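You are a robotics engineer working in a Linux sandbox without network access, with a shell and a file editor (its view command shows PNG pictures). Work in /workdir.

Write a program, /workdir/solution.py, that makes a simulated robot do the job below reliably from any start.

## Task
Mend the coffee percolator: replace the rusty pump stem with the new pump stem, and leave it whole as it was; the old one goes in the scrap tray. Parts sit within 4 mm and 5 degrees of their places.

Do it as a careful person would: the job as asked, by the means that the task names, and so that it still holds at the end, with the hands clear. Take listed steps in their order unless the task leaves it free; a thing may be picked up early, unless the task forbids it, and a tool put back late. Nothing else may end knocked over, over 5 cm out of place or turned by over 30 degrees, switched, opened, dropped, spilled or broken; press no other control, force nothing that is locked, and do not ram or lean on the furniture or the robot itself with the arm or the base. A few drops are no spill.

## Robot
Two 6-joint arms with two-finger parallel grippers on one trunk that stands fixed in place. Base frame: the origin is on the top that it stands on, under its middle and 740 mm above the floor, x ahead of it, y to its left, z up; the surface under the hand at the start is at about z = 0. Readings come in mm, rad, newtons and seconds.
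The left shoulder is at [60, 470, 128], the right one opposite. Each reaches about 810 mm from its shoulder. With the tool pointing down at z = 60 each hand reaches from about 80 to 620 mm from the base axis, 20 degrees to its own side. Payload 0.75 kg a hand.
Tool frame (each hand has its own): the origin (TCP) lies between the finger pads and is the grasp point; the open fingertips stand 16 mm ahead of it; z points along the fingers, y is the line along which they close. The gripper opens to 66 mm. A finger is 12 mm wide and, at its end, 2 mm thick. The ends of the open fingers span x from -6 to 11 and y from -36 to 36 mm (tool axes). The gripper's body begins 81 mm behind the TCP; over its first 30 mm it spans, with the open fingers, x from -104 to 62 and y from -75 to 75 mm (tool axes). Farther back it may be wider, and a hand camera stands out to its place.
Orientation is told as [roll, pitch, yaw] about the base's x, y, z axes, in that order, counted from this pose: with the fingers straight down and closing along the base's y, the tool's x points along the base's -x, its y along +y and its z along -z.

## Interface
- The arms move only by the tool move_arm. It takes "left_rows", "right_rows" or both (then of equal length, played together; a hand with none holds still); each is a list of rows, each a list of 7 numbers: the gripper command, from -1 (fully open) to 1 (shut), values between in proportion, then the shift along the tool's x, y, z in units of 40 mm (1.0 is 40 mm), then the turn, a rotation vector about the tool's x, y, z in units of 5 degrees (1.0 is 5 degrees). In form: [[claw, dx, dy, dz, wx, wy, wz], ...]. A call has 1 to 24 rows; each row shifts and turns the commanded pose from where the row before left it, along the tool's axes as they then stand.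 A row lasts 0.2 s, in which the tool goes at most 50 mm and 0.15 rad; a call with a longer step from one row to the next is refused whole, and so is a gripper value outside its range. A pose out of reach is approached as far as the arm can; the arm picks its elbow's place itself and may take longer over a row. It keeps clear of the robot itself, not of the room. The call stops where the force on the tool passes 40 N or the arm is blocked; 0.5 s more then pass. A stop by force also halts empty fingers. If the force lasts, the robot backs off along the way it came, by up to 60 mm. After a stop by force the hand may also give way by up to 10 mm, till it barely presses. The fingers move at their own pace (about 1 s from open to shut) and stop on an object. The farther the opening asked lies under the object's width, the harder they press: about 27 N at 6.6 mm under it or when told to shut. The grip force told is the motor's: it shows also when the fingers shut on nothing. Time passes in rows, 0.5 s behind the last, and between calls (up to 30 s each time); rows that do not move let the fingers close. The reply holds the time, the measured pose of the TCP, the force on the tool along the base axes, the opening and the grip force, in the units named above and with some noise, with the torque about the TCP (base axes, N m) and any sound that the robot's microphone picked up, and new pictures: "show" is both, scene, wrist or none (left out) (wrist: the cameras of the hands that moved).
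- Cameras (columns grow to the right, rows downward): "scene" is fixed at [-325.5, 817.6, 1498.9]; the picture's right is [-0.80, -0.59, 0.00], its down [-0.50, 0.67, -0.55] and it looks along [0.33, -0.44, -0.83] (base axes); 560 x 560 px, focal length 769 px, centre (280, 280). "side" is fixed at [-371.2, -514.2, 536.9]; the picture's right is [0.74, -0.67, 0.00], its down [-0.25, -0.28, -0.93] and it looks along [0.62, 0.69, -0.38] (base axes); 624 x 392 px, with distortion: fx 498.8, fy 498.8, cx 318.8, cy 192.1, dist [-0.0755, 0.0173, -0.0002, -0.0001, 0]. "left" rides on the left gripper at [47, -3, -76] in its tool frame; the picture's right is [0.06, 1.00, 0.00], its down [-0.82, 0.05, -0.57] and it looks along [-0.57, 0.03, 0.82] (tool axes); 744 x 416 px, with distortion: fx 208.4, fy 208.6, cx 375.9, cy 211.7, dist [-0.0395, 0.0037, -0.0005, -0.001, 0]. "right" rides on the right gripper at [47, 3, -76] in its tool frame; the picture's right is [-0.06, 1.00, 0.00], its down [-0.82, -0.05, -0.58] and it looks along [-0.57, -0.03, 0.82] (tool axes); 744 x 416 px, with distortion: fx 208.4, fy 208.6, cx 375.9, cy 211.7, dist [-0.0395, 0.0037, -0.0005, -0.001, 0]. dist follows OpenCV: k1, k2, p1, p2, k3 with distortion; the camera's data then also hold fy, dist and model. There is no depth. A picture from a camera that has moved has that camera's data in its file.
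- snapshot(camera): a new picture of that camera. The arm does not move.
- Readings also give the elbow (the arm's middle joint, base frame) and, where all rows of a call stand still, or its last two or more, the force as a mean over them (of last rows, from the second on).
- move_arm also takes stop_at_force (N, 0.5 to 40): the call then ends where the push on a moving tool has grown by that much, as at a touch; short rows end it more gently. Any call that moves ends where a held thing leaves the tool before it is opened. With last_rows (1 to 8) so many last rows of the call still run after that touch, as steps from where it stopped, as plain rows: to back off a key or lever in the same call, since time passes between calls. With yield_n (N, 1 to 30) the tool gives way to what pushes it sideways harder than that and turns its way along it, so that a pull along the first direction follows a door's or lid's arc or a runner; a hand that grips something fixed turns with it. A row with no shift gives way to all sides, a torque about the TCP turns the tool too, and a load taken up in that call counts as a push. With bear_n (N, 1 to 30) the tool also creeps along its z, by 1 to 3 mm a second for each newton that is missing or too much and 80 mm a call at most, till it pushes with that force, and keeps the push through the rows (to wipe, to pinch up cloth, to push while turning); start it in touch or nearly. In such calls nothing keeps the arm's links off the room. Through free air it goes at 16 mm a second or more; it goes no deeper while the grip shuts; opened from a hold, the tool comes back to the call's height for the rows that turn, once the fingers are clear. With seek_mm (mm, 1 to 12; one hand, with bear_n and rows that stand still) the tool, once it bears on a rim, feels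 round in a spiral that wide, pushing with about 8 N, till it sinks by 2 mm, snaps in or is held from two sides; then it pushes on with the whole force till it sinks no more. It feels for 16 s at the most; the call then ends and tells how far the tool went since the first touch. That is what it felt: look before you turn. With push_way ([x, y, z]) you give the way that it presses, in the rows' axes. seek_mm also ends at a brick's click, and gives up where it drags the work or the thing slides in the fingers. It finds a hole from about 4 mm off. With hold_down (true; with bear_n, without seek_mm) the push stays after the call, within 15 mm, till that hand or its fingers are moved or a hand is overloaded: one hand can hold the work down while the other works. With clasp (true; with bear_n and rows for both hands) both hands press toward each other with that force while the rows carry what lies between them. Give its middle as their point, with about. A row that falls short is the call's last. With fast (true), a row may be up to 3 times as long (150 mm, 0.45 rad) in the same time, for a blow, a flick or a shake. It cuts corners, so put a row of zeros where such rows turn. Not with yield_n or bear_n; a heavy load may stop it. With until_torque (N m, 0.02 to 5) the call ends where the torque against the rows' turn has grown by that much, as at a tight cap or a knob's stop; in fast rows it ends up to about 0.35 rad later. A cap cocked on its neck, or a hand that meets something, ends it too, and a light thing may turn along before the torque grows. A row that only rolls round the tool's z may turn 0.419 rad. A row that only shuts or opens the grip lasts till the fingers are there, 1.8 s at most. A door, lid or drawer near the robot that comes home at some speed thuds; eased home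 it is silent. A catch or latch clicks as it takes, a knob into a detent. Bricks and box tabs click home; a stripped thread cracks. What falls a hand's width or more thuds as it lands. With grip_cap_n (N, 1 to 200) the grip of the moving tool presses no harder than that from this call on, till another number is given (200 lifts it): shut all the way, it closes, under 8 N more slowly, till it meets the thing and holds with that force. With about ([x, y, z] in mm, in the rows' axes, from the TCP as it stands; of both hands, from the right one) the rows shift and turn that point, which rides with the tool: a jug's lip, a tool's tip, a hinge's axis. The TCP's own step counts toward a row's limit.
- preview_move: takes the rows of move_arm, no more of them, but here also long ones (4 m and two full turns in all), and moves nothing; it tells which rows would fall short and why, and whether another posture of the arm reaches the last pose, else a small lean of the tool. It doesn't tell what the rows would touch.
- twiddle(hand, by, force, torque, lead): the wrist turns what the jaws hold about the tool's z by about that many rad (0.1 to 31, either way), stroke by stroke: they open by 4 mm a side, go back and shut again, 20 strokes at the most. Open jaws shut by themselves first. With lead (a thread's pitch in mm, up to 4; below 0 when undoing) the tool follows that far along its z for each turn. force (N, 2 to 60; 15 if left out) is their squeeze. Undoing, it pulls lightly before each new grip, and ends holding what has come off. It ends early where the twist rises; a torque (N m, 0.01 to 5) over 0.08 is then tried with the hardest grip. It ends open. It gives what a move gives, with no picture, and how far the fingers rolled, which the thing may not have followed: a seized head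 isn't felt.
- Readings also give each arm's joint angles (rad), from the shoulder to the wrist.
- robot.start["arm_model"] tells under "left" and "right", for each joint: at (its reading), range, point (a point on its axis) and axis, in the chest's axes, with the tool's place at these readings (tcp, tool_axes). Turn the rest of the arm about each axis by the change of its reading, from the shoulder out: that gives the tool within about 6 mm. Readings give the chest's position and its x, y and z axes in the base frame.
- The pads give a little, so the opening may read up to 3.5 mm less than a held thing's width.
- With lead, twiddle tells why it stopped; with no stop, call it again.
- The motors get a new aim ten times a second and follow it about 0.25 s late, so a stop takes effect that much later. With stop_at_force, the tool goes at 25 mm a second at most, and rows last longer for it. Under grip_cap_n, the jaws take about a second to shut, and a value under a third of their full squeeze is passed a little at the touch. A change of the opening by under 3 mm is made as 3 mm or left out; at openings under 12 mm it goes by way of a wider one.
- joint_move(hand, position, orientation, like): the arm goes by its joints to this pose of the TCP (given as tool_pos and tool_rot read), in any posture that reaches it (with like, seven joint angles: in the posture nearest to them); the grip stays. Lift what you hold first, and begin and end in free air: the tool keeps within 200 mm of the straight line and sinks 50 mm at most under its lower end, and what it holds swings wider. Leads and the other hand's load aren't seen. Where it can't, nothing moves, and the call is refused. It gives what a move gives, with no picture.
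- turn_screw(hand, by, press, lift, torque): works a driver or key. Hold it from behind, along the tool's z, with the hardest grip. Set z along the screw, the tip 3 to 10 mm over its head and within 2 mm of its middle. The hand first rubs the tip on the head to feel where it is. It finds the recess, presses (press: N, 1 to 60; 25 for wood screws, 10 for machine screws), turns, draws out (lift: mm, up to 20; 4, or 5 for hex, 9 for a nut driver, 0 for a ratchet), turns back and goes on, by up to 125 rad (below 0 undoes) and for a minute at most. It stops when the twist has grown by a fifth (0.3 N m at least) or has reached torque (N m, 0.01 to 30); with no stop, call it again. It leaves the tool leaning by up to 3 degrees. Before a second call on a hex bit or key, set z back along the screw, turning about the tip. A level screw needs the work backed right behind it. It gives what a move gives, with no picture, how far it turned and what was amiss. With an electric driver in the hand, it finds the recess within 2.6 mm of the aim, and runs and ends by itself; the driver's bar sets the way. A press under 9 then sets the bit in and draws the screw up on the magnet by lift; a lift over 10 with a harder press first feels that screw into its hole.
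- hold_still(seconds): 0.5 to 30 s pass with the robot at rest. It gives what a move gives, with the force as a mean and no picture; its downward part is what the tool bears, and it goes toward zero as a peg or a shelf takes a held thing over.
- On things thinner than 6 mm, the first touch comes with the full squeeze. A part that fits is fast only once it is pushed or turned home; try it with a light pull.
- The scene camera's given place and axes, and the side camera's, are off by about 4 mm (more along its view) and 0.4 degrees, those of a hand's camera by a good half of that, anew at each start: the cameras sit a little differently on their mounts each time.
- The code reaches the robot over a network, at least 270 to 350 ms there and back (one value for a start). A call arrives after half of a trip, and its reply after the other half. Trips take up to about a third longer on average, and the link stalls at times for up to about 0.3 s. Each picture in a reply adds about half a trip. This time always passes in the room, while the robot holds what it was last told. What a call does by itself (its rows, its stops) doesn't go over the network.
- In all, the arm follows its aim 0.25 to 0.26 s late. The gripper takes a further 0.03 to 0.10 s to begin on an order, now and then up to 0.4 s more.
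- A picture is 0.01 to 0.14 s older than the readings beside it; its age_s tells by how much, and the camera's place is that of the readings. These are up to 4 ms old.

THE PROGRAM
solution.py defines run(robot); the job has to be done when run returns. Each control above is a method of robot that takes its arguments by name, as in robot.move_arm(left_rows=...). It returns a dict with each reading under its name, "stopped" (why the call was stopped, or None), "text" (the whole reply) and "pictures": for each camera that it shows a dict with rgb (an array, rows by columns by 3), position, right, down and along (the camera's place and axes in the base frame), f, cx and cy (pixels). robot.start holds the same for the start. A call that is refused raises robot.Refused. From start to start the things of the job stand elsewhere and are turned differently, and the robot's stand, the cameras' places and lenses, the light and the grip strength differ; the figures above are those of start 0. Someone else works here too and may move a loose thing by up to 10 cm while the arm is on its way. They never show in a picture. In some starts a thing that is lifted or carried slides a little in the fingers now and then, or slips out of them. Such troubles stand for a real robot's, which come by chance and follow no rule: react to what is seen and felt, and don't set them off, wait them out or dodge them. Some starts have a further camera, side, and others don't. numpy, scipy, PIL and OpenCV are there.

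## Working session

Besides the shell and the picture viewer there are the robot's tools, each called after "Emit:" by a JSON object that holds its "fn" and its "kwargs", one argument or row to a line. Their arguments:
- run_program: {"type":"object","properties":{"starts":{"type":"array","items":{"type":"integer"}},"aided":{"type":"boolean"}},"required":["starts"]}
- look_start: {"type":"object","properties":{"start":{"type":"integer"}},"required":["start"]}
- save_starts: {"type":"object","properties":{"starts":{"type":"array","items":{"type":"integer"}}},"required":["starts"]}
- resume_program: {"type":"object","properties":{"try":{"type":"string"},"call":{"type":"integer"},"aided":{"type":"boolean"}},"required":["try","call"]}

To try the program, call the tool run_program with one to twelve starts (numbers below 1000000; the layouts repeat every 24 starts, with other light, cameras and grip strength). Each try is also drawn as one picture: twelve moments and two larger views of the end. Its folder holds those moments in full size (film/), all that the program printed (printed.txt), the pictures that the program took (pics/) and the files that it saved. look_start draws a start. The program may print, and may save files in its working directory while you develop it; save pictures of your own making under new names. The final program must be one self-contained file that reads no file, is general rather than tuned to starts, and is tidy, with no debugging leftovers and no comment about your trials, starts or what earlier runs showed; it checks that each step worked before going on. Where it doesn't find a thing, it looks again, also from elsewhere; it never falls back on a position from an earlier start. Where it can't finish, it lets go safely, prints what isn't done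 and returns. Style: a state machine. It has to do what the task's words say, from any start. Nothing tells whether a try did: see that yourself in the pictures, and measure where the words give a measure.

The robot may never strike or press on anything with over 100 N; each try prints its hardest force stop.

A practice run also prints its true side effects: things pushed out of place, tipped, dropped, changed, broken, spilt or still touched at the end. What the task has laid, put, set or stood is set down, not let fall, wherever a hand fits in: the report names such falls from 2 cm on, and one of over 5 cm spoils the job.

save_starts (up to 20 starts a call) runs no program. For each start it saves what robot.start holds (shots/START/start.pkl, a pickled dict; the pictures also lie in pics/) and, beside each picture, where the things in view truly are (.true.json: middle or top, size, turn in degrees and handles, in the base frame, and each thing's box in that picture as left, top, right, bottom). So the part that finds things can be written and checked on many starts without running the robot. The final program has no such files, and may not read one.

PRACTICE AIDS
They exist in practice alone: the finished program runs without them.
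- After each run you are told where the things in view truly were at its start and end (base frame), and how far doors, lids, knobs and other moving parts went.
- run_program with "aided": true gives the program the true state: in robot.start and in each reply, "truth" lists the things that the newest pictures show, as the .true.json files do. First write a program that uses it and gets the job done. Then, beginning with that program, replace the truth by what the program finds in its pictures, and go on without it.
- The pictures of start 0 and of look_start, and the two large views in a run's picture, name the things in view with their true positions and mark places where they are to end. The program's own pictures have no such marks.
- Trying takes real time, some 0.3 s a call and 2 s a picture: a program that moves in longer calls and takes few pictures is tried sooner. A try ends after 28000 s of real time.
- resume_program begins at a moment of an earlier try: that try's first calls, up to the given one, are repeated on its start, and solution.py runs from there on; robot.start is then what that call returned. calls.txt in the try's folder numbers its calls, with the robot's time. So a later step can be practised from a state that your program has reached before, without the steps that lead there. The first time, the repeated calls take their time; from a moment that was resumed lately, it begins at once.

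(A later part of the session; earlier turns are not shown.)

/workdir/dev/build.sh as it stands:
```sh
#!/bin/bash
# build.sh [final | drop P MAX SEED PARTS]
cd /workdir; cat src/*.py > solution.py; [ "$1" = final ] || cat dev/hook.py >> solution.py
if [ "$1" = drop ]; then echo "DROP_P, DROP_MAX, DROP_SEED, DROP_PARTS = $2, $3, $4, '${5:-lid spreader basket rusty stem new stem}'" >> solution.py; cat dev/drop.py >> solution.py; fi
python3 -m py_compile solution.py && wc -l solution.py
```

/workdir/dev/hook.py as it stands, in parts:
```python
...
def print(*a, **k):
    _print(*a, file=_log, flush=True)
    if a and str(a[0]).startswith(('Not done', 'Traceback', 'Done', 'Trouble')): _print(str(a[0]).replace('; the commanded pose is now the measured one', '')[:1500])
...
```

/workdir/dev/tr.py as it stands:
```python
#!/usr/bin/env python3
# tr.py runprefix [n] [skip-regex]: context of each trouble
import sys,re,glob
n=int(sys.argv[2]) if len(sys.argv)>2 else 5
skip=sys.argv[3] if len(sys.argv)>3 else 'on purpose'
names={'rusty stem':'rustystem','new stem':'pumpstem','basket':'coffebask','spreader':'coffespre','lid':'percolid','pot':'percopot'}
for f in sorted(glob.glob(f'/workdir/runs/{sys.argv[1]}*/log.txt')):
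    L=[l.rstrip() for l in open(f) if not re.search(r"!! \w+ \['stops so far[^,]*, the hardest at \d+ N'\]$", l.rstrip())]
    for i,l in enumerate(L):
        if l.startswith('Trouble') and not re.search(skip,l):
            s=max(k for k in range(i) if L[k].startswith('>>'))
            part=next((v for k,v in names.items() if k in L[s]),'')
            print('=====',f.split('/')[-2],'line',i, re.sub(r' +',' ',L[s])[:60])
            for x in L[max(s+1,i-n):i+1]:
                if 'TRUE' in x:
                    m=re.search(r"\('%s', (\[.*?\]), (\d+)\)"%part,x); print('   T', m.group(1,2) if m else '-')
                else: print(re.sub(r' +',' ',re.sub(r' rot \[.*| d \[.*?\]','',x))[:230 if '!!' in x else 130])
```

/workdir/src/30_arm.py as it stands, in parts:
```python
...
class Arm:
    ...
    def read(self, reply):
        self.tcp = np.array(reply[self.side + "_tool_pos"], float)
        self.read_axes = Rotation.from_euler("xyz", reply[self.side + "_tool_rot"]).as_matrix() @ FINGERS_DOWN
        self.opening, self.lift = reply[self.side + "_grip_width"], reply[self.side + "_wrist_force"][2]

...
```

```bash
cd /workdir; cat > dev/end.py <<'E'
import sys,glob,ast,numpy as np
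for d in sorted(sum((glob.glob(f'/workdir/runs/{a}_*') for a in sys.argv[1:]),[])):
    T={}; first={}; L=open(d+'/log.txt').read().split('\n')
    for l in L:
        if l.startswith('   TRUE'):
            for a,b,c in ast.literal_eval(l[8:]): T[a]=(np.array(b),c); first.setdefault(a,np.array(b))
    ax=T['percopot'][0]+first['percolid']-first['percopot']
    s=' '.join(f"{k[-4:]} {np.linalg.norm((T[k][0]-ax)[:2]):.1f}/{T[k][0][2]-z}/{T[k][1]}" for k,z in (('pumpstem',63),('coffebask',80),('coffespre',108),('percolid',143)) if k in T)
    print(d[-11:], s, 'pot', np.linalg.norm(T['percopot'][0]-first['percopot']).round(), 'troubles', sum(l.startswith('Trouble') for l in L), [l[:4] for l in L if l.startswith(('Done','Not done','Traceback'))])
E
python3 dev/end.py 019; python3 dev/tr.py 019 3
```

```text
019_start55 stem 1.4/0/0 bask 2.2/0/0 spre 1.0/0/0 olid 1.0/0/0 pot 1.0 troubles 0 ['Done']
019_start56 stem 1.4/0/0 bask 2.2/0/0 spre 1.0/0/0 olid 1.0/0/0 pot 1.0 troubles 1 ['Done']
019_start57 stem 1.0/0/0 bask 2.0/0/0 spre 2.0/0/0 olid 2.0/0/0 pot 0.0 troubles 0 ['Done']
019_start58 stem 1.4/0/0 bask 1.4/0/0 spre 1.0/0/0 olid 1.4/0/0 pot 1.0 troubles 0 ['Done']
019_start59 stem 1.4/0/0 bask 1.4/0/0 spre 1.0/0/0 olid 1.0/0/0 pot 0.0 troubles 0 ['Done']
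019_start60 stem 1.0/0/0 bask 2.0/0/0 spre 1.0/0/0 olid 1.0/0/0 pot 0.0 troubles 0 ['Done']
019_start61 stem 1.4/0/0 bask 2.2/0/0 spre 1.4/0/0 olid 1.4/0/0 pot 1.0 troubles 1 ['Done']
019_start62 stem 0.0/0/0 bask 0.0/0/0 spre 0.0/0/0 olid 0.0/0/0 pot 0.0 troubles 0 ['Done']
019_start63 stem 0.0/0/0 bask 1.0/0/0 spre 0.0/0/0 olid 2.0/0/0 pot 1.0 troubles 1 ['Done']
019_start64 stem 1.0/0/0 bask 1.4/0/0 spre 1.0/0/0 olid 1.4/0/0 pot 0.0 troubles 1 ['Done']
019_start65 stem 1.0/0/0 bask 0.0/0/0 spre 1.4/0/0 olid 0.0/0/0 pot 0.0 troubles 0 ['Done']
019_start66 stem 0.0/0/0 bask 1.0/0/0 spre 0.0/0/0 olid 0.0/0/0 pot 0.0 troubles 0 ['Done']
===== 019_start56 line 85 >> TAKE basket right tilt 10 spot [150. 80. 0.]
 c62 t113.1 r n8 tcp [ 210.2 -118.6 191.6] lag [-1.3 -1.1 -9.2] F [ 0.3 1. -6.6] w 9.4
 !! move_arm ['stopped in row 1 (right hand): the held thing left the tool; the commanded pose is now the measured one']
   T ('[214, -113, 80]', '0')
Trouble at TAKE: the right arm stopped in row 1 (right hand): the held thing left the tool; the commanded pose is now the measured
===== 019_start61 line 248 >> TAKE lid left tilt 10 spot [390. 50. 0.]
 c182 t306.2 l n7 tcp [264.1 -10.8 84.6] lag [-0.1 2.7 0.9] F [ 0.6 -1.7 3.6] w 56.2
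 #067 pic55 LID r10 g1 sup 0.09 n 12 h 0 foot [248.5 -12.6 -0.2] lean [ 0.1 -0.1]
   T ('[343, 21, 25]', '0')
Trouble at TAKE: the lid is not where it was
===== 019_start63 line 276 >> TAKE lid right tilt 10 spot [190. -10. 0.]
 !! move_arm ['stopped in row 7 (right hand): the held thing left the tool; the commanded pose is now the measured one']
 c205 t359.2 r n12 tcp [ 259.6 -340. 119.7] lag [0. 0. 0.] F [-1.1 0.2 0. ] w 0.0
   T ('[279, -361, 25]', '0')
Trouble at TAKE: the right arm stopped in row 7 (right hand): the held thing left the tool; the commanded pose is now the measured
===== 019_start64 line 181 >> TAKE basket right tilt 10 spot [440. -80. 0.]
 !! move_arm ['stopped in row 10 (right hand): the held thing left the tool; the commanded pose is now the measured one']
 c135 t249.2 r n12 tcp [440.8 -80. 152.5] lag [0. 0. 0.] F [8.4 9.3 3.5] w 0.0
   T ('[427, -71, 20]', '0')
Trouble at TAKE: the right arm stopped in row 10 (right hand): the held thing left the tool; the commanded pose is now the measure
```

Emit:
{"fn": "run_program", "kwargs": {
  "starts": [67,68,69,70,71,72,73,74,75,76,77,78],
  "aided": true
}}

```text
start 67: the program ran to its end; ended at 392 s after 220 calls; force stops 0; side effects: none; picture: runs/020_start67/film.png
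truly, at the start (base frame, mm): percolator pot middle [253.0, 4.0, 63.0], turned -74.0 degrees; pump stem middle [294.0, -183.0, 59.0], turned -4.0 degrees; percolator lid middle [250.0, 12.0, 143.0], turned -74.0 degrees; perc scrap top [165.0, 250.0, 4.0], turned -90.0 degrees; leaflet middle [554.0, 50.0, 133.0], turned -107.0 degrees; scrap tray middle [165.0, 250.0, 15.0], turned -90.0 degrees
truly, at the end (base frame, mm): percolator pot middle [253.0, 4.0, 63.0], turned -74.0 degrees; pump stem middle [250.0, 12.0, 63.0], turned 19.0 degrees; percolator lid middle [251.0, 11.0, 143.0], turned -74.0 degrees; rusty pump stem middle [166.0, 246.0, 63.0], turned -75.0 degrees; perc scrap top [165.0, 250.0, 4.0], turned -90.0 degrees; scrap tray middle [165.0, 250.0, 15.0], turned -90.0 degrees
Done: the percolator is mended.

start 68: the program ran to its end; ended at 374 s after 218 calls; force stops 0; side effects: none; picture: runs/020_start68/film.png
truly, at the start (base frame, mm): percolator pot middle [297.0, 27.0, 63.0], turned -148.0 degrees; pump stem middle [424.0, -163.0, 59.0], turned 103.0 degrees; percolator lid middle [304.0, 31.0, 143.0], turned -148.0 degrees; perc scrap top [263.0, 247.0, 4.0], turned -107.0 degrees; scrap tray middle [263.0, 247.0, 15.0], turned -107.0 degrees; leaflet middle [639.0, -141.0, 133.0], turned -98.0 degrees
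truly, at the end (base frame, mm): percolator pot middle [297.0, 27.0, 63.0], turned -148.0 degrees; pump stem middle [305.0, 32.0, 63.0], turned 126.0 degrees; percolator lid middle [305.0, 30.0, 143.0], turned -152.0 degrees; rusty pump stem middle [263.0, 245.0, 63.0], turned -140.0 degrees; perc scrap top [263.0, 247.0, 4.0], turned -107.0 degrees; scrap tray middle [263.0, 247.0, 15.0], turned -107.0 degrees
Done: the percolator is mended.

start 69: the program ran to its end; ended at 383 s after 215 calls; force stops 0; side effects: none; picture: runs/020_start69/film.png
truly, at the start (base frame, mm): percolator pot middle [143.0, -20.0, 63.0], turned -88.0 degrees; pump stem middle [283.0, -200.0, 59.0], turned 56.0 degrees; percolator lid middle [143.0, -12.0, 143.0], turned -88.0 degrees; perc scrap top [268.0, 254.0, 4.0], turned -103.0 degrees; leaflet middle [533.0, 84.0, 133.0], turned -93.0 degrees; scrap tray middle [268.0, 254.0, 15.0], turned -103.0 degrees
truly, at the end (base frame, mm): percolator pot middle [143.0, -21.0, 63.0], turned -88.0 degrees; pump stem middle [143.0, -13.0, 63.0], turned 90.0 degrees; percolator lid middle [143.0, -14.0, 143.0], turned -89.0 degrees; rusty pump stem middle [267.0, 248.0, 63.0], turned -56.0 degrees; perc scrap top [268.0, 254.0, 4.0], turned -103.0 degrees; scrap tray middle [268.0, 254.0, 15.0], turned -103.0 degrees
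Trouble at TAKE: the spreader is not where it was
Done: the percolator is mended.

start 70: the program ran to its end; ended at 398 s after 221 calls; force stops 0; side effects: none; picture: runs/020_start70/film.png
truly, at the start (base frame, mm): percolator pot middle [203.0, 49.0, 63.0], turned -61.0 degrees; pump stem middle [238.0, -122.0, 59.0], turned -102.0 degrees; percolator lid middle [199.0, 57.0, 143.0], turned -61.0 degrees; perc scrap top [242.0, 263.0, 4.0], turned -87.0 degrees; scrap tray middle [242.0, 263.0, 15.0], turned -87.0 degrees; leaflet middle [572.0, 121.0, 133.0], turned -72.0 degrees
truly, at the end (base frame, mm): percolator pot middle [203.0, 50.0, 63.0], turned -61.0 degrees; pump stem middle [200.0, 56.0, 63.0], turned -90.0 degrees; percolator lid middle [199.0, 58.0, 143.0], turned -81.0 degrees; rusty pump stem middle [245.0, 263.0, 63.0], turned -35.0 degrees; perc scrap top [242.0, 263.0, 4.0], turned -87.0 degrees; scrap tray middle [242.0, 263.0, 15.0], turned -87.0 degrees
Done: the percolator is mended.

start 71: the program ran to its end; ended at 381 s after 218 calls; force stops 0; side effects: none; picture: runs/020_start71/film.png
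truly, at the start (base frame, mm): percolator pot middle [178.0, -63.0, 63.0], turned -77.0 degrees; pump stem middle [345.0, -13.0, 59.0], turned -101.0 degrees; percolator lid middle [176.0, -55.0, 143.0], turned -77.0 degrees; perc scrap top [183.0, 198.0, 4.0], turned -102.0 degrees; scrap tray middle [183.0, 198.0, 15.0], turned -102.0 degrees; leaflet middle [524.0, 46.0, 133.0], turned -81.0 degrees
truly, at the end (base frame, mm): percolator pot middle [178.0, -63.0, 63.0], turned -77.0 degrees; pump stem middle [176.0, -55.0, 63.0], turned -104.0 degrees; coffee basket middle [176.0, -55.0, 80.0], turned -73.0 degrees; coffee spreader middle [176.0, -56.0, 108.0], turned -74.0 degrees; percolator lid middle [174.0, -55.0, 143.0], turned -77.0 degrees; rusty pump stem middle [186.0, 194.0, 63.0], turned -63.0 degrees; perc scrap top [183.0, 198.0, 4.0], turned -102.0 degrees; scrap tray middle [183.0, 198.0, 15.0], turned -102.0 degrees
Done: the percolator is mended.

start 72: the program ran to its end; ended at 417 s after 240 calls; force stops 0; side effects: none; picture: runs/020_start72/film.png
truly, at the start (base frame, mm): percolator pot middle [225.0, -14.0, 63.0], turned -22.0 degrees; pump stem middle [336.0, -171.0, 59.0], turned 172.0 degrees; percolator lid middle [218.0, -11.0, 143.0], turned -22.0 degrees; perc scrap top [129.0, 211.0, 4.0], turned -89.0 degrees; leaflet middle [515.0, 109.0, 133.0], turned -93.0 degrees; scrap tray middle [129.0, 211.0, 15.0], turned -89.0 degrees
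truly, at the end (base frame, mm): percolator pot middle [225.0, -14.0, 63.0], turned -22.0 degrees; pump stem middle [218.0, -9.0, 63.0], turned -162.0 degrees; percolator lid middle [217.0, -12.0, 143.0], turned -22.0 degrees; rusty pump stem middle [135.0, 212.0, 63.0], turned -28.0 degrees; perc scrap top [129.0, 211.0, 4.0], turned -89.0 degrees; scrap tray middle [129.0, 211.0, 15.0], turned -89.0 degrees
Trouble at FIT: the lid rests on something
Done: the percolator is mended.

start 73: the program ran to its end; ended at 419 s after 229 calls; force stops 0; side effects: none; picture: runs/020_start73/film.png
truly, at the start (base frame, mm): percolator pot middle [142.0, -75.0, 63.0], turned -81.0 degrees; pump stem middle [347.0, -188.0, 59.0], turned 172.0 degrees; percolator lid middle [141.0, -67.0, 143.0], turned -81.0 degrees; perc scrap top [161.0, 190.0, 4.0], turned -92.0 degrees; scrap tray middle [161.0, 190.0, 15.0], turned -92.0 degrees; leaflet middle [586.0, 97.0, 133.0], turned -100.0 degrees
truly, at the end (base frame, mm): percolator pot middle [142.0, -75.0, 63.0], turned -81.0 degrees; pump stem middle [141.0, -67.0, 63.0], turned -148.0 degrees; coffee basket middle [141.0, -67.0, 80.0], turned -78.0 degrees; coffee spreader middle [141.0, -66.0, 108.0], turned -118.0 degrees; percolator lid middle [142.0, -66.0, 143.0], turned -80.0 degrees; rusty pump stem middle [161.0, 188.0, 63.0], turned -72.0 degrees; perc scrap top [161.0, 190.0, 4.0], turned -92.0 degrees; scrap tray middle [161.0, 190.0, 15.0], turned -92.0 degrees
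Trouble at TAKE: the right arm stopped in row 6 (right hand): the held thing left the tool
Done: the percolator is mended.

start 74: the program ran to its end; ended at 387 s after 230 calls; force stops 0; side effects: none; picture: runs/020_start74/film.png
truly, at the start (base frame, mm): percolator pot middle [290.0, 9.0, 63.0], turned -130.0 degrees; pump stem middle [284.0, -158.0, 59.0], turned 2.0 degrees; percolator lid middle [295.0, 16.0, 143.0], turned -130.0 degrees; perc scrap top [371.0, 236.0, 4.0], turned -76.0 degrees; scrap tray middle [371.0, 236.0, 15.0], turned -76.0 degrees; leaflet middle [650.0, -19.0, 133.0], turned -107.0 degrees
truly, at the end (base frame, mm): percolator pot middle [290.0, 10.0, 63.0], turned -129.0 degrees; pump stem middle [295.0, 16.0, 63.0], turned 11.0 degrees; percolator lid middle [296.0, 15.0, 143.0], turned -129.0 degrees; rusty pump stem middle [375.0, 232.0, 63.0], turned -105.0 degrees; perc scrap top [371.0, 236.0, 4.0], turned -76.0 degrees; scrap tray middle [371.0, 236.0, 15.0], turned -76.0 degrees
Trouble at FIT: the basket did not find the stem
Done: the percolator is mended.

start 75: the program ran to its end; ended at 393 s after 217 calls; force stops 0; side effects: none; picture: runs/020_start75/film.png
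truly, at the start (base frame, mm): percolator pot middle [176.0, -33.0, 63.0], turned -100.0 degrees; pump stem middle [363.0, -29.0, 59.0], turned 134.0 degrees; percolator lid middle [178.0, -25.0, 143.0], turned -100.0 degrees; perc scrap top [237.0, 257.0, 4.0], turned -112.0 degrees; scrap tray middle [237.0, 257.0, 15.0], turned -112.0 degrees; leaflet middle [592.0, 46.0, 133.0], turned -107.0 degrees
truly, at the end (base frame, mm): percolator pot middle [176.0, -33.0, 63.0], turned -100.0 degrees; pump stem middle [178.0, -25.0, 63.0], turned 153.0 degrees; coffee spreader middle [178.0, -25.0, 108.0], turned -103.0 degrees; percolator lid middle [177.0, -25.0, 143.0], turned -97.0 degrees; rusty pump stem middle [242.0, 253.0, 63.0], turned -70.0 degrees; perc scrap top [237.0, 257.0, 4.0], turned -112.0 degrees; scrap tray middle [237.0, 257.0, 15.0], turned -112.0 degrees
Done: the percolator is mended.

start 76: the program ran to its end; ended at 412 s after 233 calls; force stops 0; side effects: none; picture: runs/020_start76/film.png
truly, at the start (base frame, mm): percolator pot middle [157.0, 3.0, 63.0], turned -87.0 degrees; pump stem middle [302.0, -144.0, 59.0], turned -168.0 degrees; percolator lid middle [156.0, 11.0, 143.0], turned -87.0 degrees; perc scrap top [212.0, 247.0, 4.0], turned -88.0 degrees; scrap tray middle [212.0, 247.0, 15.0], turned -88.0 degrees; leaflet middle [628.0, 129.0, 133.0], turned -73.0 degrees
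truly, at the end (base frame, mm): percolator pot middle [157.0, 3.0, 63.0], turned -87.0 degrees; pump stem middle [156.0, 11.0, 63.0], turned -164.0 degrees; percolator lid middle [157.0, 10.0, 143.0], turned -87.0 degrees; rusty pump stem middle [219.0, 248.0, 63.0], turned -64.0 degrees; perc scrap top [212.0, 247.0, 4.0], turned -88.0 degrees; scrap tray middle [212.0, 247.0, 15.0], turned -88.0 degrees
Trouble at FIT: the spreader did not find the stem
Done: the percolator is mended.

start 77: the program ran to its end; ended at 380 s after 214 calls; force stops 0; side effects: none; picture: runs/020_start77/film.png
truly, at the start (base frame, mm): percolator pot middle [173.0, -4.0, 63.0], turned -157.0 degrees; pump stem middle [195.0, -265.0, 59.0], turned -178.0 degrees; percolator lid middle [180.0, 0.0, 143.0], turned -157.0 degrees; perc scrap top [94.0, 230.0, 4.0], turned -99.0 degrees; leaflet middle [461.0, 58.0, 133.0], turned -99.0 degrees; scrap tray middle [94.0, 230.0, 15.0], turned -99.0 degrees
truly, at the end (base frame, mm): percolator pot middle [173.0, -3.0, 63.0], turned -157.0 degrees; pump stem middle [180.0, -1.0, 63.0], turned -156.0 degrees; percolator lid middle [180.0, -1.0, 143.0], turned -156.0 degrees; rusty pump stem middle [91.0, 226.0, 63.0], turned -164.0 degrees; perc scrap top [94.0, 230.0, 4.0], turned -99.0 degrees; scrap tray middle [94.0, 230.0, 15.0], turned -99.0 degrees
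Done: the percolator is mended.

start 78: the program ran to its end; ended at 415 s after 240 calls; force stops 0; side effects: none; picture: runs/020_start78/film.png
truly, at the start (base frame, mm): percolator pot middle [289.0, -121.0, 63.0], turned -80.0 degrees; pump stem middle [142.0, -46.0, 59.0], turned 29.0 degrees; percolator lid middle [288.0, -113.0, 143.0], turned -80.0 degrees; perc scrap top [288.0, 205.0, 4.0], turned -99.0 degrees; scrap tray middle [288.0, 205.0, 15.0], turned -99.0 degrees; leaflet middle [532.0, 110.0, 133.0], turned -91.0 degrees
truly, at the end (base frame, mm): percolator pot middle [289.0, -120.0, 63.0], turned -81.0 degrees; pump stem middle [290.0, -112.0, 63.0], turned 45.0 degrees; coffee basket middle [290.0, -112.0, 80.0], turned -84.0 degrees; coffee spreader middle [289.0, -112.0, 108.0], turned -82.0 degrees; percolator lid middle [289.0, -111.0, 143.0], turned -84.0 degrees; rusty pump stem middle [286.0, 197.0, 63.0], turned -38.0 degrees; perc scrap top [288.0, 205.0, 4.0], turned -99.0 degrees; scrap tray middle [288.0, 205.0, 15.0], turned -99.0 degrees
Done: the percolator is mended.
```

```bash
cd /workdir; python3 dev/end.py 020; python3 dev/tr.py 020_start72 22; python3 dev/tr.py 020_start74 12;  python3 dev/tr.py 020_start76 12
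```

```text
020_start67 stem 0.0/0/0 bask 1.0/0/0 spre 1.0/0/0 olid 1.4/0/0 pot 0.0 troubles 0 ['Done']
020_start68 stem 1.4/0/0 bask 1.0/0/0 spre 1.0/0/0 olid 1.4/0/0 pot 0.0 troubles 0 ['Done']
020_start69 stem 0.0/0/0 bask 0.0/0/0 spre 1.0/0/0 olid 1.0/0/0 pot 1.0 troubles 1 ['Done']
020_start70 stem 2.2/0/0 bask 3.2/0/0 spre 2.2/0/0 olid 0.0/0/0 pot 1.0 troubles 0 ['Done']
020_start71 stem 0.0/0/0 bask 0.0/0/0 spre 1.0/0/0 olid 2.0/0/0 pot 0.0 troubles 0 ['Done']
020_start72 stem 2.0/0/0 bask 2.0/0/0 spre 2.0/0/0 olid 1.4/0/0 pot 0.0 troubles 1 ['Done']
020_start73 stem 0.0/0/0 bask 0.0/0/0 spre 1.0/0/0 olid 1.4/0/0 pot 0.0 troubles 1 ['Done']
020_start74 stem 1.0/0/0 bask 1.4/0/0 spre 1.0/0/0 olid 2.2/0/0 pot 1.0 troubles 1 ['Done']
020_start75 stem 0.0/0/0 bask 0.0/0/0 spre 0.0/0/0 olid 1.0/0/0 pot 0.0 troubles 0 ['Done']
020_start76 stem 0.0/0/0 bask 0.0/0/0 spre 1.0/0/0 olid 1.4/0/0 pot 0.0 troubles 1 ['Done']
020_start77 stem 2.0/0/0 bask 2.0/0/0 spre 2.2/0/0 olid 2.0/0/0 pot 1.0 troubles 0 ['Done']
020_start78 stem 2.0/0/0 bask 2.0/0/0 spre 1.0/0/0 olid 1.4/0/0 pot 1.0 troubles 0 ['Done']
===== 020_start72 line 295 >> FIT lid right tilt 10 spot [ 480. -210. 0.]
 c207 t365.2 r n10 tcp [215.9 -10.7 197.4] lag [ 2.2 -3.7 -0.7] F [ -3.9 -13.7 -6. ] w 27.6
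 c208 t367.1 r n5 tcp [168.3 5.8 199.3] lag [ 0.1 -2.5 1.2] F [ -3. -13.4 -5.7] w 27.6
 #074 pic60 LID r4 g1 sup 0.98 n 98 h 0 foot [168.3 5.6 161.5] lean [0.4 0.6]
 #075 pic60 POT r25 g1 sup 0.99 n 77 h 0 foot [213.2 -5. 2.5] lean [0. 0.]
 c210 t371.3 r n10 tcp [257.7 -24.3 199.3] lag [-1.4 -1.9 1.2] F [ -6.5 -13.1 -6.9] w 27.6
 #076 pic61 LID r4 g1 sup 0.98 n 98 h 0 foot [257.4 -24.3 161.4] lean [0.6 0.6]
 #077 pic61 POT r25 g1 sup 1.00 n 84 h 0 foot [213.9 -8.5 2.8] lean [-0. -0.]
 c212 t374.6 r n5 tcp [216.5 -6.6 199.8] lag [ 1.2 -1.8 1.7] F [ -4.9 -13. -6.1] w 27.6
 c213 t375.9 r n2 tcp [215.2 -5.3 183.8] lag [ 3. -0.1 -3.2] F [ 4.6 11.8 2.4] w 27.6
 c214 t376.9 r n1 tcp [213.4 -6.2 177.4] lag [ 2.8 0.3 -6.5] F [ 5.7 14.5 1.7] w 27.6
 c215 t378.0 r n1 tcp [212.3 -5.7 173.6] lag [ 1.5 1. -5.4] F [ 5.2 14.5 2.4] w 27.6
 c216 t379.0 r n1 tcp [212. -6.9 169. ] lag [-0. 0.6 -7. ] F [ 4.5 17.6 1.5] w 27.6
 c217 t380.1 r n1 tcp [212.5 -7.4 169.2] lag [-1.1 -0.4 -6.8] F [ 0.5 2. -3.8] w 27.6
 c218 t381.1 r n1 tcp [213.2 -6.3 171.1] lag [-1.4 -0.4 -4.9] F [-2.1 -5.5 -6.2] w 27.6
 !! move_arm ['stopped in row 3 (right hand):']
 c219 t382.5 r n11 tcp [214.3 -5.9 169.9] lag [0. 0. 0.] F [1.8 7.2 2.4] w 27.6
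 #078 pic62 LID r4 g1 sup 0.98 n 98 h 0 foot [214.6 -6.1 131.8] lean [-0.2 0.2]
 !! move_arm ['stopped in row 6 (right hand):']
 c221 t385.9 r n10 tcp [214.2 -6.1 164.5] lag [0. 0. 0.] F [-3. -6.9 -4.6] w 27.6
 #079 pic63 LID r4 g1 sup 0.97 n 95 h 0 foot [214.9 -3.9 126.7] lean [-1.6 -3.6]
   T ('[219, -10, 147]', '4')
Trouble at FIT: the lid rests on something
===== 020_start74 line 198 >> FIT basket right tilt 14 spot [140. -80. 0.]
 c140 t246.4 r n2 tcp [291.3 25.9 194. ] lag [ 1.3 -0.4 8.6] F [1.6 1.5 5.8] w 16.8
 c141 t247.4 r n1 tcp [290.4 25. 180.1] lag [1.9 0.4 4.1] F [0.2 2.3 2.5] w 16.8
 c142 t248.4 r n1 tcp [290.1 24.6 176.8] lag [2.1 0.8 2.7] F [4.2 8.1 4.6] w 16.8
 #052 pic45 BASKET r4 g1 sup 0.92 n 106 h 90 foot [289.4 23.9 138. ] lean [0.3 0.3]
 #053 pic45 POT r4 g1 sup 0.95 n 80 h 0 foot [289.7 22.8 2.9] lean [-0. 0.]
 c144 t250.7 r n1 tcp [289.6 24.1 169.7] lag [1.5 0. 1.2] F [5.2 9.5 4.9] w 16.8
 c145 t251.7 r n1 tcp [289.6 24.2 169.4] lag [ 0.9 -0.7 2.2] F [0. 0.2 2.5] w 16.8
 c146 t252.7 r n1 tcp [289.7 24.3 169.3] lag [ 0.4 -1.2 3.1] F [-4.2 -9.3 -1.6] w 16.8
 c147 t253.7 r n1 tcp [289.8 24.5 167.8] lag [-0. -1.5 2.5] F [ -6.9 -13.6 -3.5] w 16.8
 !! move_arm ['stopped in row 5 (right hand):']
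 c148 t255.6 r n5 tcp [289.8 25. 160.4] lag [0. 0. 0.] F [ -7.6 -13.6 -5.5] w 16.8
   T ('[295, 18, 139]', '1')
Trouble at FIT: the basket did not find the stem
===== 020_start76 line 243 >> FIT spreader right tilt 10 spot [390. 350. 0.]
 c175 t317.8 r n1 tcp [157.2 9. 158.4] lag [ 0.2 1.5 -6.2] F [ 3.7 15.4 1.9] w 18.2
 #062 pic52 SPREADER r4 g1 sup 0.96 n 93 h 115 foot [157.3 8.9 137.8] lean [-0.1 -0.2]
 #063 pic52 POT r4 g1 sup 0.82 n 87 h 0 foot [156.1 6.2 -0.2] lean [ 0. -0.]
 c177 t320.7 r n1 tcp [157.1 8.1 151.8] lag [-0.3 1.3 -5.8] F [ 3.3 14.4 2.3] w 18.2
 c178 t321.7 r n1 tcp [157.1 8.4 149.9] lag [-0.8 1.4 -4. ] F [ 3.1 12. 2.5] w 18.2
 c179 t322.8 r n1 tcp [157.2 8.5 149. ] lag [-1.2 1.7 -2.4] F [2.1 9.9 2.4] w 18.2
 c180 t323.9 r n1 tcp [156.9 7.5 146.1] lag [-2. 1.1 -3.8] F [ 3.3 11.2 2.5] w 18.2
 c181 t324.9 r n1 tcp [157.2 7.4 146.1] lag [-2.4 0.3 -3.8] F [0.2 5. 0. ] w 18.2
 c182 t326.0 r n1 tcp [157.8 7.6 146.3] lag [-2.2 -0.3 -3.6] F [-0.7 0.9 -1.9] w 18.2
 !! move_arm ['stopped in row 3 (right hand):']
 c183 t327.5 r n5 tcp [158.1 8.2 145.4] lag [0. 0. 0.] F [-1.3 -3.7 -2.5] w 18.2
   T ('[158, 14, 131]', '1')
Trouble at FIT: the spreader did not find the stem
```

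```bash
cd /workdir; cat > dev/insp.py <<'E'
import sys,glob,re,numpy as np
R={}
for d in sorted(sum((glob.glob(f'/workdir/runs/{a}_*') for a in sys.argv[1:]),[])):
    log=open(d+'/log.txt').read()
    for m in re.finditer(r'>> INSPECT (new stem|basket|spreader|lid).*?\n(.*?)(?=>> |$)',log,re.S):
        F=re.findall(r'#\d+ pic\d+ (\w+) .*?foot \[(.*?)\] .*?lean \[(.*?)\]',m.group(2))
        if len(F)==2:
            p,q=[np.array(f[1].split(),float) for f in F]; l=[np.array(f[2].split(),float) for f in F]
            h={'new stem':60,'basket':80,'spreader':108}.get(m.group(1),0)
            a=p[:2]+np.radians(l[0])*h; b=q[:2]+np.radians(l[1])*(h-(q[2]-p[2]))
            R.setdefault(m.group(1),[]).append((round(float(np.linalg.norm(a-b)),1),d[-2:]))
for k,v in R.items(): print(k,len(v),'median',np.median([x[0] for x in v]),sorted(v)[::-1][:7])
E
python3 dev/insp.py 017 018 019 020
```

```text
new stem 36 median 1.3 [(14.7, '39'), (4.8, '76'), (2.2, '66'), (2.2, '44'), (2.1, '45'), (2.0, '54'), (1.9, '68')]
basket 36 median 1.35 [(2.5, '76'), (2.5, '56'), (2.5, '46'), (2.4, '67'), (2.4, '47'), (2.1, '71'), (2.0, '78')]
spreader 36 median 1.0 [(2.5, '46'), (2.4, '72'), (2.0, '39'), (1.7, '77'), (1.6, '70'), (1.5, '76'), (1.4, '69')]
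```

```bash
cd /workdir; dev/build.sh drop 0.45 3 5 "lid spreader basket"
```

```text
1603 solution.py
```

Emit:
{"fn": "run_program", "kwargs": {
  "starts": [79,80,81,82,83,84,85,86],
  "aided": true
}}

```text
start 79: the program ran to its end; ended at 423 s after 231 calls; force stops 0; side effects: none; picture: runs/021_start79/film.png
truly, at the start (base frame, mm): percolator pot middle [158.0, 189.0, 63.0], turned -43.0 degrees; pump stem middle [233.0, 14.0, 59.0], turned -30.0 degrees; percolator lid middle [152.0, 195.0, 143.0], turned -43.0 degrees; perc scrap top [287.0, 425.0, 4.0], turned -110.0 degrees; scrap tray middle [287.0, 425.0, 15.0], turned -110.0 degrees
truly, at the end (base frame, mm): percolator pot middle [158.0, 190.0, 63.0], turned -43.0 degrees; pump stem middle [152.0, 195.0, 63.0], turned -12.0 degrees; percolator lid middle [151.0, 195.0, 143.0], turned -41.0 degrees; rusty pump stem middle [284.0, 429.0, 63.0], turned 13.0 degrees; perc scrap top [285.0, 426.0, 4.0], turned -110.0 degrees; scrap tray middle [285.0, 426.0, 15.0], turned -110.0 degrees
Trouble at PARK: dropped on purpose
Trouble at PARK: dropped on purpose
Trouble at PARK: dropped on purpose
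Done: the percolator is mended.

start 80: the program ran to its end; ended at 471 s after 260 calls; force stops 0; side effects: none; picture: runs/021_start80/film.png
truly, at the start (base frame, mm): percolator pot middle [208.0, -118.0, 63.0], turned -142.0 degrees; pump stem middle [380.0, -94.0, 59.0], turned -78.0 degrees; percolator lid middle [214.0, -113.0, 143.0], turned -142.0 degrees; perc scrap top [278.0, 246.0, 4.0], turned -66.0 degrees; scrap tray middle [278.0, 246.0, 15.0], turned -66.0 degrees; leaflet middle [578.0, 21.0, 133.0], turned -82.0 degrees
truly, at the end (base frame, mm): percolator pot middle [203.0, -112.0, 63.0], turned -145.0 degrees; pump stem middle [210.0, -106.0, 63.0], turned -67.0 degrees; coffee basket middle [210.0, -106.0, 80.0], turned -125.0 degrees; coffee spreader middle [209.0, -107.0, 108.0], turned -147.0 degrees; percolator lid middle [209.0, -108.0, 143.0], turned -136.0 degrees; rusty pump stem middle [285.0, 252.0, 63.0], turned -136.0 degrees; perc scrap top [278.0, 246.0, 4.0], turned -66.0 degrees; scrap tray middle [278.0, 246.0, 15.0], turned -66.0 degrees
Trouble at PARK: dropped on purpose
Trouble at TAKE: the basket is not where it was
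Trouble at FIT: dropped on purpose
Done: the percolator is mended.

start 81: the program ran to its end; ended at 442 s after 257 calls; force stops 0; side effects: none; picture: runs/021_start81/film.png
truly, at the start (base frame, mm): percolator pot middle [214.0, 109.0, 63.0], turned 52.0 degrees; pump stem middle [13.0, 186.0, 59.0], turned 93.0 degrees; percolator lid middle [209.0, 102.0, 143.0], turned 52.0 degrees; perc scrap top [89.0, -206.0, 4.0], turned 97.0 degrees
truly, at the end (base frame, mm): percolator pot middle [214.0, 110.0, 63.0], turned 51.0 degrees; pump stem middle [210.0, 104.0, 63.0], turned 123.0 degrees; percolator lid middle [208.0, 104.0, 143.0], turned 53.0 degrees; rusty pump stem middle [98.0, -205.0, 63.0], turned 67.0 degrees; perc scrap top [89.0, -206.0, 4.0], turned 97.0 degrees
Trouble at PARK: dropped on purpose
Trouble at PARK: dropped on purpose
Trouble at PARK: dropped on purpose
Done: the percolator is mended.

start 82: the program ran to its end; ended at 814 s after 364 calls; force stops 0; side effects: perc basket is still touched; picture: runs/021_start82/film.png
truly, at the start (base frame, mm): percolator pot middle [190.0, 54.0, 63.0], turned -106.0 degrees; pump stem middle [339.0, -138.0, 59.0], turned 131.0 degrees; percolator lid middle [192.0, 62.0, 143.0], turned -106.0 degrees; perc scrap top [288.0, 339.0, 4.0], turned -74.0 degrees; scrap tray middle [288.0, 339.0, 15.0], turned -74.0 degrees; leaflet middle [557.0, 192.0, 133.0], turned -96.0 degrees
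truly, at the end (base frame, mm): percolator pot middle [190.0, 55.0, 63.0], turned -106.0 degrees; pump stem middle [193.0, 62.0, 63.0], turned 154.0 degrees; coffee basket middle [294.0, 459.0, 289.0], turned -13.0 degrees; coffee spreader middle [376.0, 167.0, 8.0], turned -142.0 degrees; percolator lid middle [139.0, 262.0, 24.0], turned 134.0 degrees; rusty pump stem middle [317.0, 315.0, 63.0], turned -38.0 degrees; perc scrap top [291.0, 339.0, 4.0], turned -73.0 degrees; scrap tray middle [291.0, 339.0, 15.0], turned -73.0 degrees; leaflet middle [557.0, 192.0, 133.0], turned -96.0 degrees
Trouble at PARK: dropped on purpose
Trouble at GATHER: the lid is not where it was
Trouble at TAKE: the lid is not where it was
Trouble at GATHER: the lid cannot be picked up as it seems to lie
Trouble at TAKE: the lid is not where it was
Trouble at STAND: dropped on purpose
Trouble at FIT: dropped on purpose
Trouble at GATHER: the basket is not where it was
Trouble at STAND: nothing bears the basket
Trouble at STAND: nothing bears the basket
Trouble at STAND: nothing bears the basket
Trouble at STAND: nothing bears the basket
Trouble at STAND: nothing bears the basket
Trouble at STAND: nothing bears the basket
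Trouble at STAND: nothing bears the basket
Trouble at STAND: nothing bears the basket
Trouble at STAND: nothing bears the basket
Trouble at STAND: nothing bears the basket
Trouble at STAND: the basket cannot be stood up there
Trouble at STAND: there is no clear place for the basket
Trouble at STAND: there is no clear place for the basket
Trouble at STAND: there is no clear place for the basket
Trouble at STAND: there is no clear place for the basket
Trouble at STAND: there is no clear place for the basket
Trouble at STAND: there is no clear place for the basket
Trouble at STAND: there is no clear place for the basket
Not done: the basket is not in its place; the spreader is not in its place; the lid is not in its place

start 83: the program ran to its end; ended at 408 s after 226 calls; force stops 0; side effects: none; picture: runs/021_start83/film.png
truly, at the start (base frame, mm): percolator pot middle [297.0, -96.0, 63.0], turned -111.0 degrees; pump stem middle [93.0, -59.0, 59.0], turned 10.0 degrees; percolator lid middle [300.0, -88.0, 143.0], turned -111.0 degrees; perc scrap top [157.0, 212.0, 4.0], turned -103.0 degrees; scrap tray middle [157.0, 212.0, 15.0], turned -103.0 degrees; leaflet middle [594.0, -112.0, 133.0], turned -79.0 degrees
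truly, at the end (base frame, mm): percolator pot middle [297.0, -96.0, 63.0], turned -111.0 degrees; pump stem middle [299.0, -88.0, 63.0], turned 1.0 degrees; percolator lid middle [300.0, -89.0, 143.0], turned -113.0 degrees; rusty pump stem middle [159.0, 209.0, 63.0], turned -85.0 degrees; perc scrap top [157.0, 212.0, 4.0], turned -103.0 degrees; scrap tray middle [157.0, 212.0, 15.0], turned -103.0 degrees
Trouble at PARK: dropped on purpose
Done: the percolator is mended.

start 84: the program ran to its end; ended at 590 s after 296 calls; force stops 0; side effects: none; picture: runs/021_start84/film.png
truly, at the start (base frame, mm): percolator pot middle [174.0, -5.0, 63.0], turned -61.0 degrees; pump stem middle [289.0, -204.0, 59.0], turned 47.0 degrees; percolator lid middle [170.0, 2.0, 143.0], turned -61.0 degrees; perc scrap top [194.0, 229.0, 4.0], turned -78.0 degrees; scrap tray middle [194.0, 229.0, 15.0], turned -78.0 degrees; leaflet middle [610.0, -157.0, 133.0], turned -102.0 degrees
truly, at the end (base frame, mm): percolator pot middle [173.0, -5.0, 63.0], turned -62.0 degrees; coffee basket middle [169.0, 1.0, 80.0], turned 27.0 degrees; coffee spreader middle [170.0, 2.0, 108.0], turned -61.0 degrees; percolator lid middle [169.0, 2.0, 143.0], turned -61.0 degrees; rusty pump stem middle [200.0, 232.0, 63.0], turned -47.0 degrees; perc scrap top [194.0, 233.0, 4.0], turned -78.0 degrees; scrap tray middle [194.0, 233.0, 15.0], turned -78.0 degrees
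Trouble at PARK: dropped on purpose
Trouble at TAKE: the basket is not where it was
Trouble at FIT: dropped on purpose
Trouble at FIT: dropped on purpose
Done: the percolator is mended.

start 85: the program ran to its end; ended at 621 s after 324 calls; force stops 0; side effects: none; picture: runs/021_start85/film.png
truly, at the start (base frame, mm): percolator pot middle [127.0, 192.0, 63.0], turned -114.0 degrees; pump stem middle [272.0, 157.0, 59.0], turned -152.0 degrees; percolator lid middle [130.0, 199.0, 143.0], turned -114.0 degrees; perc scrap top [357.0, 306.0, 4.0], turned -68.0 degrees; scrap tray middle [357.0, 306.0, 15.0], turned -68.0 degrees; leaflet middle [604.0, 89.0, 133.0], turned -97.0 degrees
truly, at the end (base frame, mm): percolator pot middle [127.0, 192.0, 63.0], turned -114.0 degrees; pump stem middle [130.0, 198.0, 63.0], turned 170.0 degrees; percolator lid middle [130.0, 199.0, 143.0], turned -108.0 degrees; rusty pump stem middle [361.0, 299.0, 63.0], turned -69.0 degrees; perc scrap top [357.0, 306.0, 4.0], turned -68.0 degrees; scrap tray middle [357.0, 306.0, 15.0], turned -68.0 degrees
Trouble at PARK: dropped on purpose
Trouble at TAKE: the lid is not where it was
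Trouble at TAKE: the lid is not where it was
Trouble at PARK: dropped on purpose
Trouble at GATHER: the spreader is not where it was
Trouble at PARK: dropped on purpose
Trouble at TAKE: the left hand does not get down
Done: the percolator is mended.

start 86: the program ran to its end; ended at 761 s after 291 calls; force stops 0; side effects: none; picture: runs/021_start86/film.png
truly, at the start (base frame, mm): percolator pot middle [364.0, -76.0, 63.0], turned -100.0 degrees; pump stem middle [159.0, -134.0, 59.0], turned 50.0 degrees; percolator lid middle [365.0, -68.0, 143.0], turned -100.0 degrees; perc scrap top [353.0, 164.0, 4.0], turned -83.0 degrees; scrap tray middle [353.0, 164.0, 15.0], turned -83.0 degrees; leaflet middle [616.0, -69.0, 133.0], turned -91.0 degrees
truly, at the end (base frame, mm): percolator pot middle [364.0, -76.0, 63.0], turned -100.0 degrees; pump stem middle [366.0, -68.0, 63.0], turned 31.0 degrees; coffee basket middle [283.0, -55.0, 43.0], turned -107.0 degrees; coffee spreader middle [411.0, -299.0, 8.0], turned -125.0 degrees; percolator lid middle [262.0, -284.0, 25.0], turned -110.0 degrees; rusty pump stem middle [354.0, 161.0, 63.0], turned -55.0 degrees; perc scrap top [353.0, 164.0, 4.0], turned -83.0 degrees; scrap tray middle [353.0, 164.0, 15.0], turned -83.0 degrees
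Trouble at FIT: dropped on purpose
Trouble at FIT: dropped on purpose
Trouble at GATHER: the basket cannot be picked up as it seems to lie
Trouble at GATHER: the basket cannot be picked up as it seems to lie
Trouble at GATHER: the basket got away from the fingers
Trouble at GATHER: the basket got away from the fingers
Not done: the basket is not in its place; the spreader is not in its place; the lid is not in its place
```

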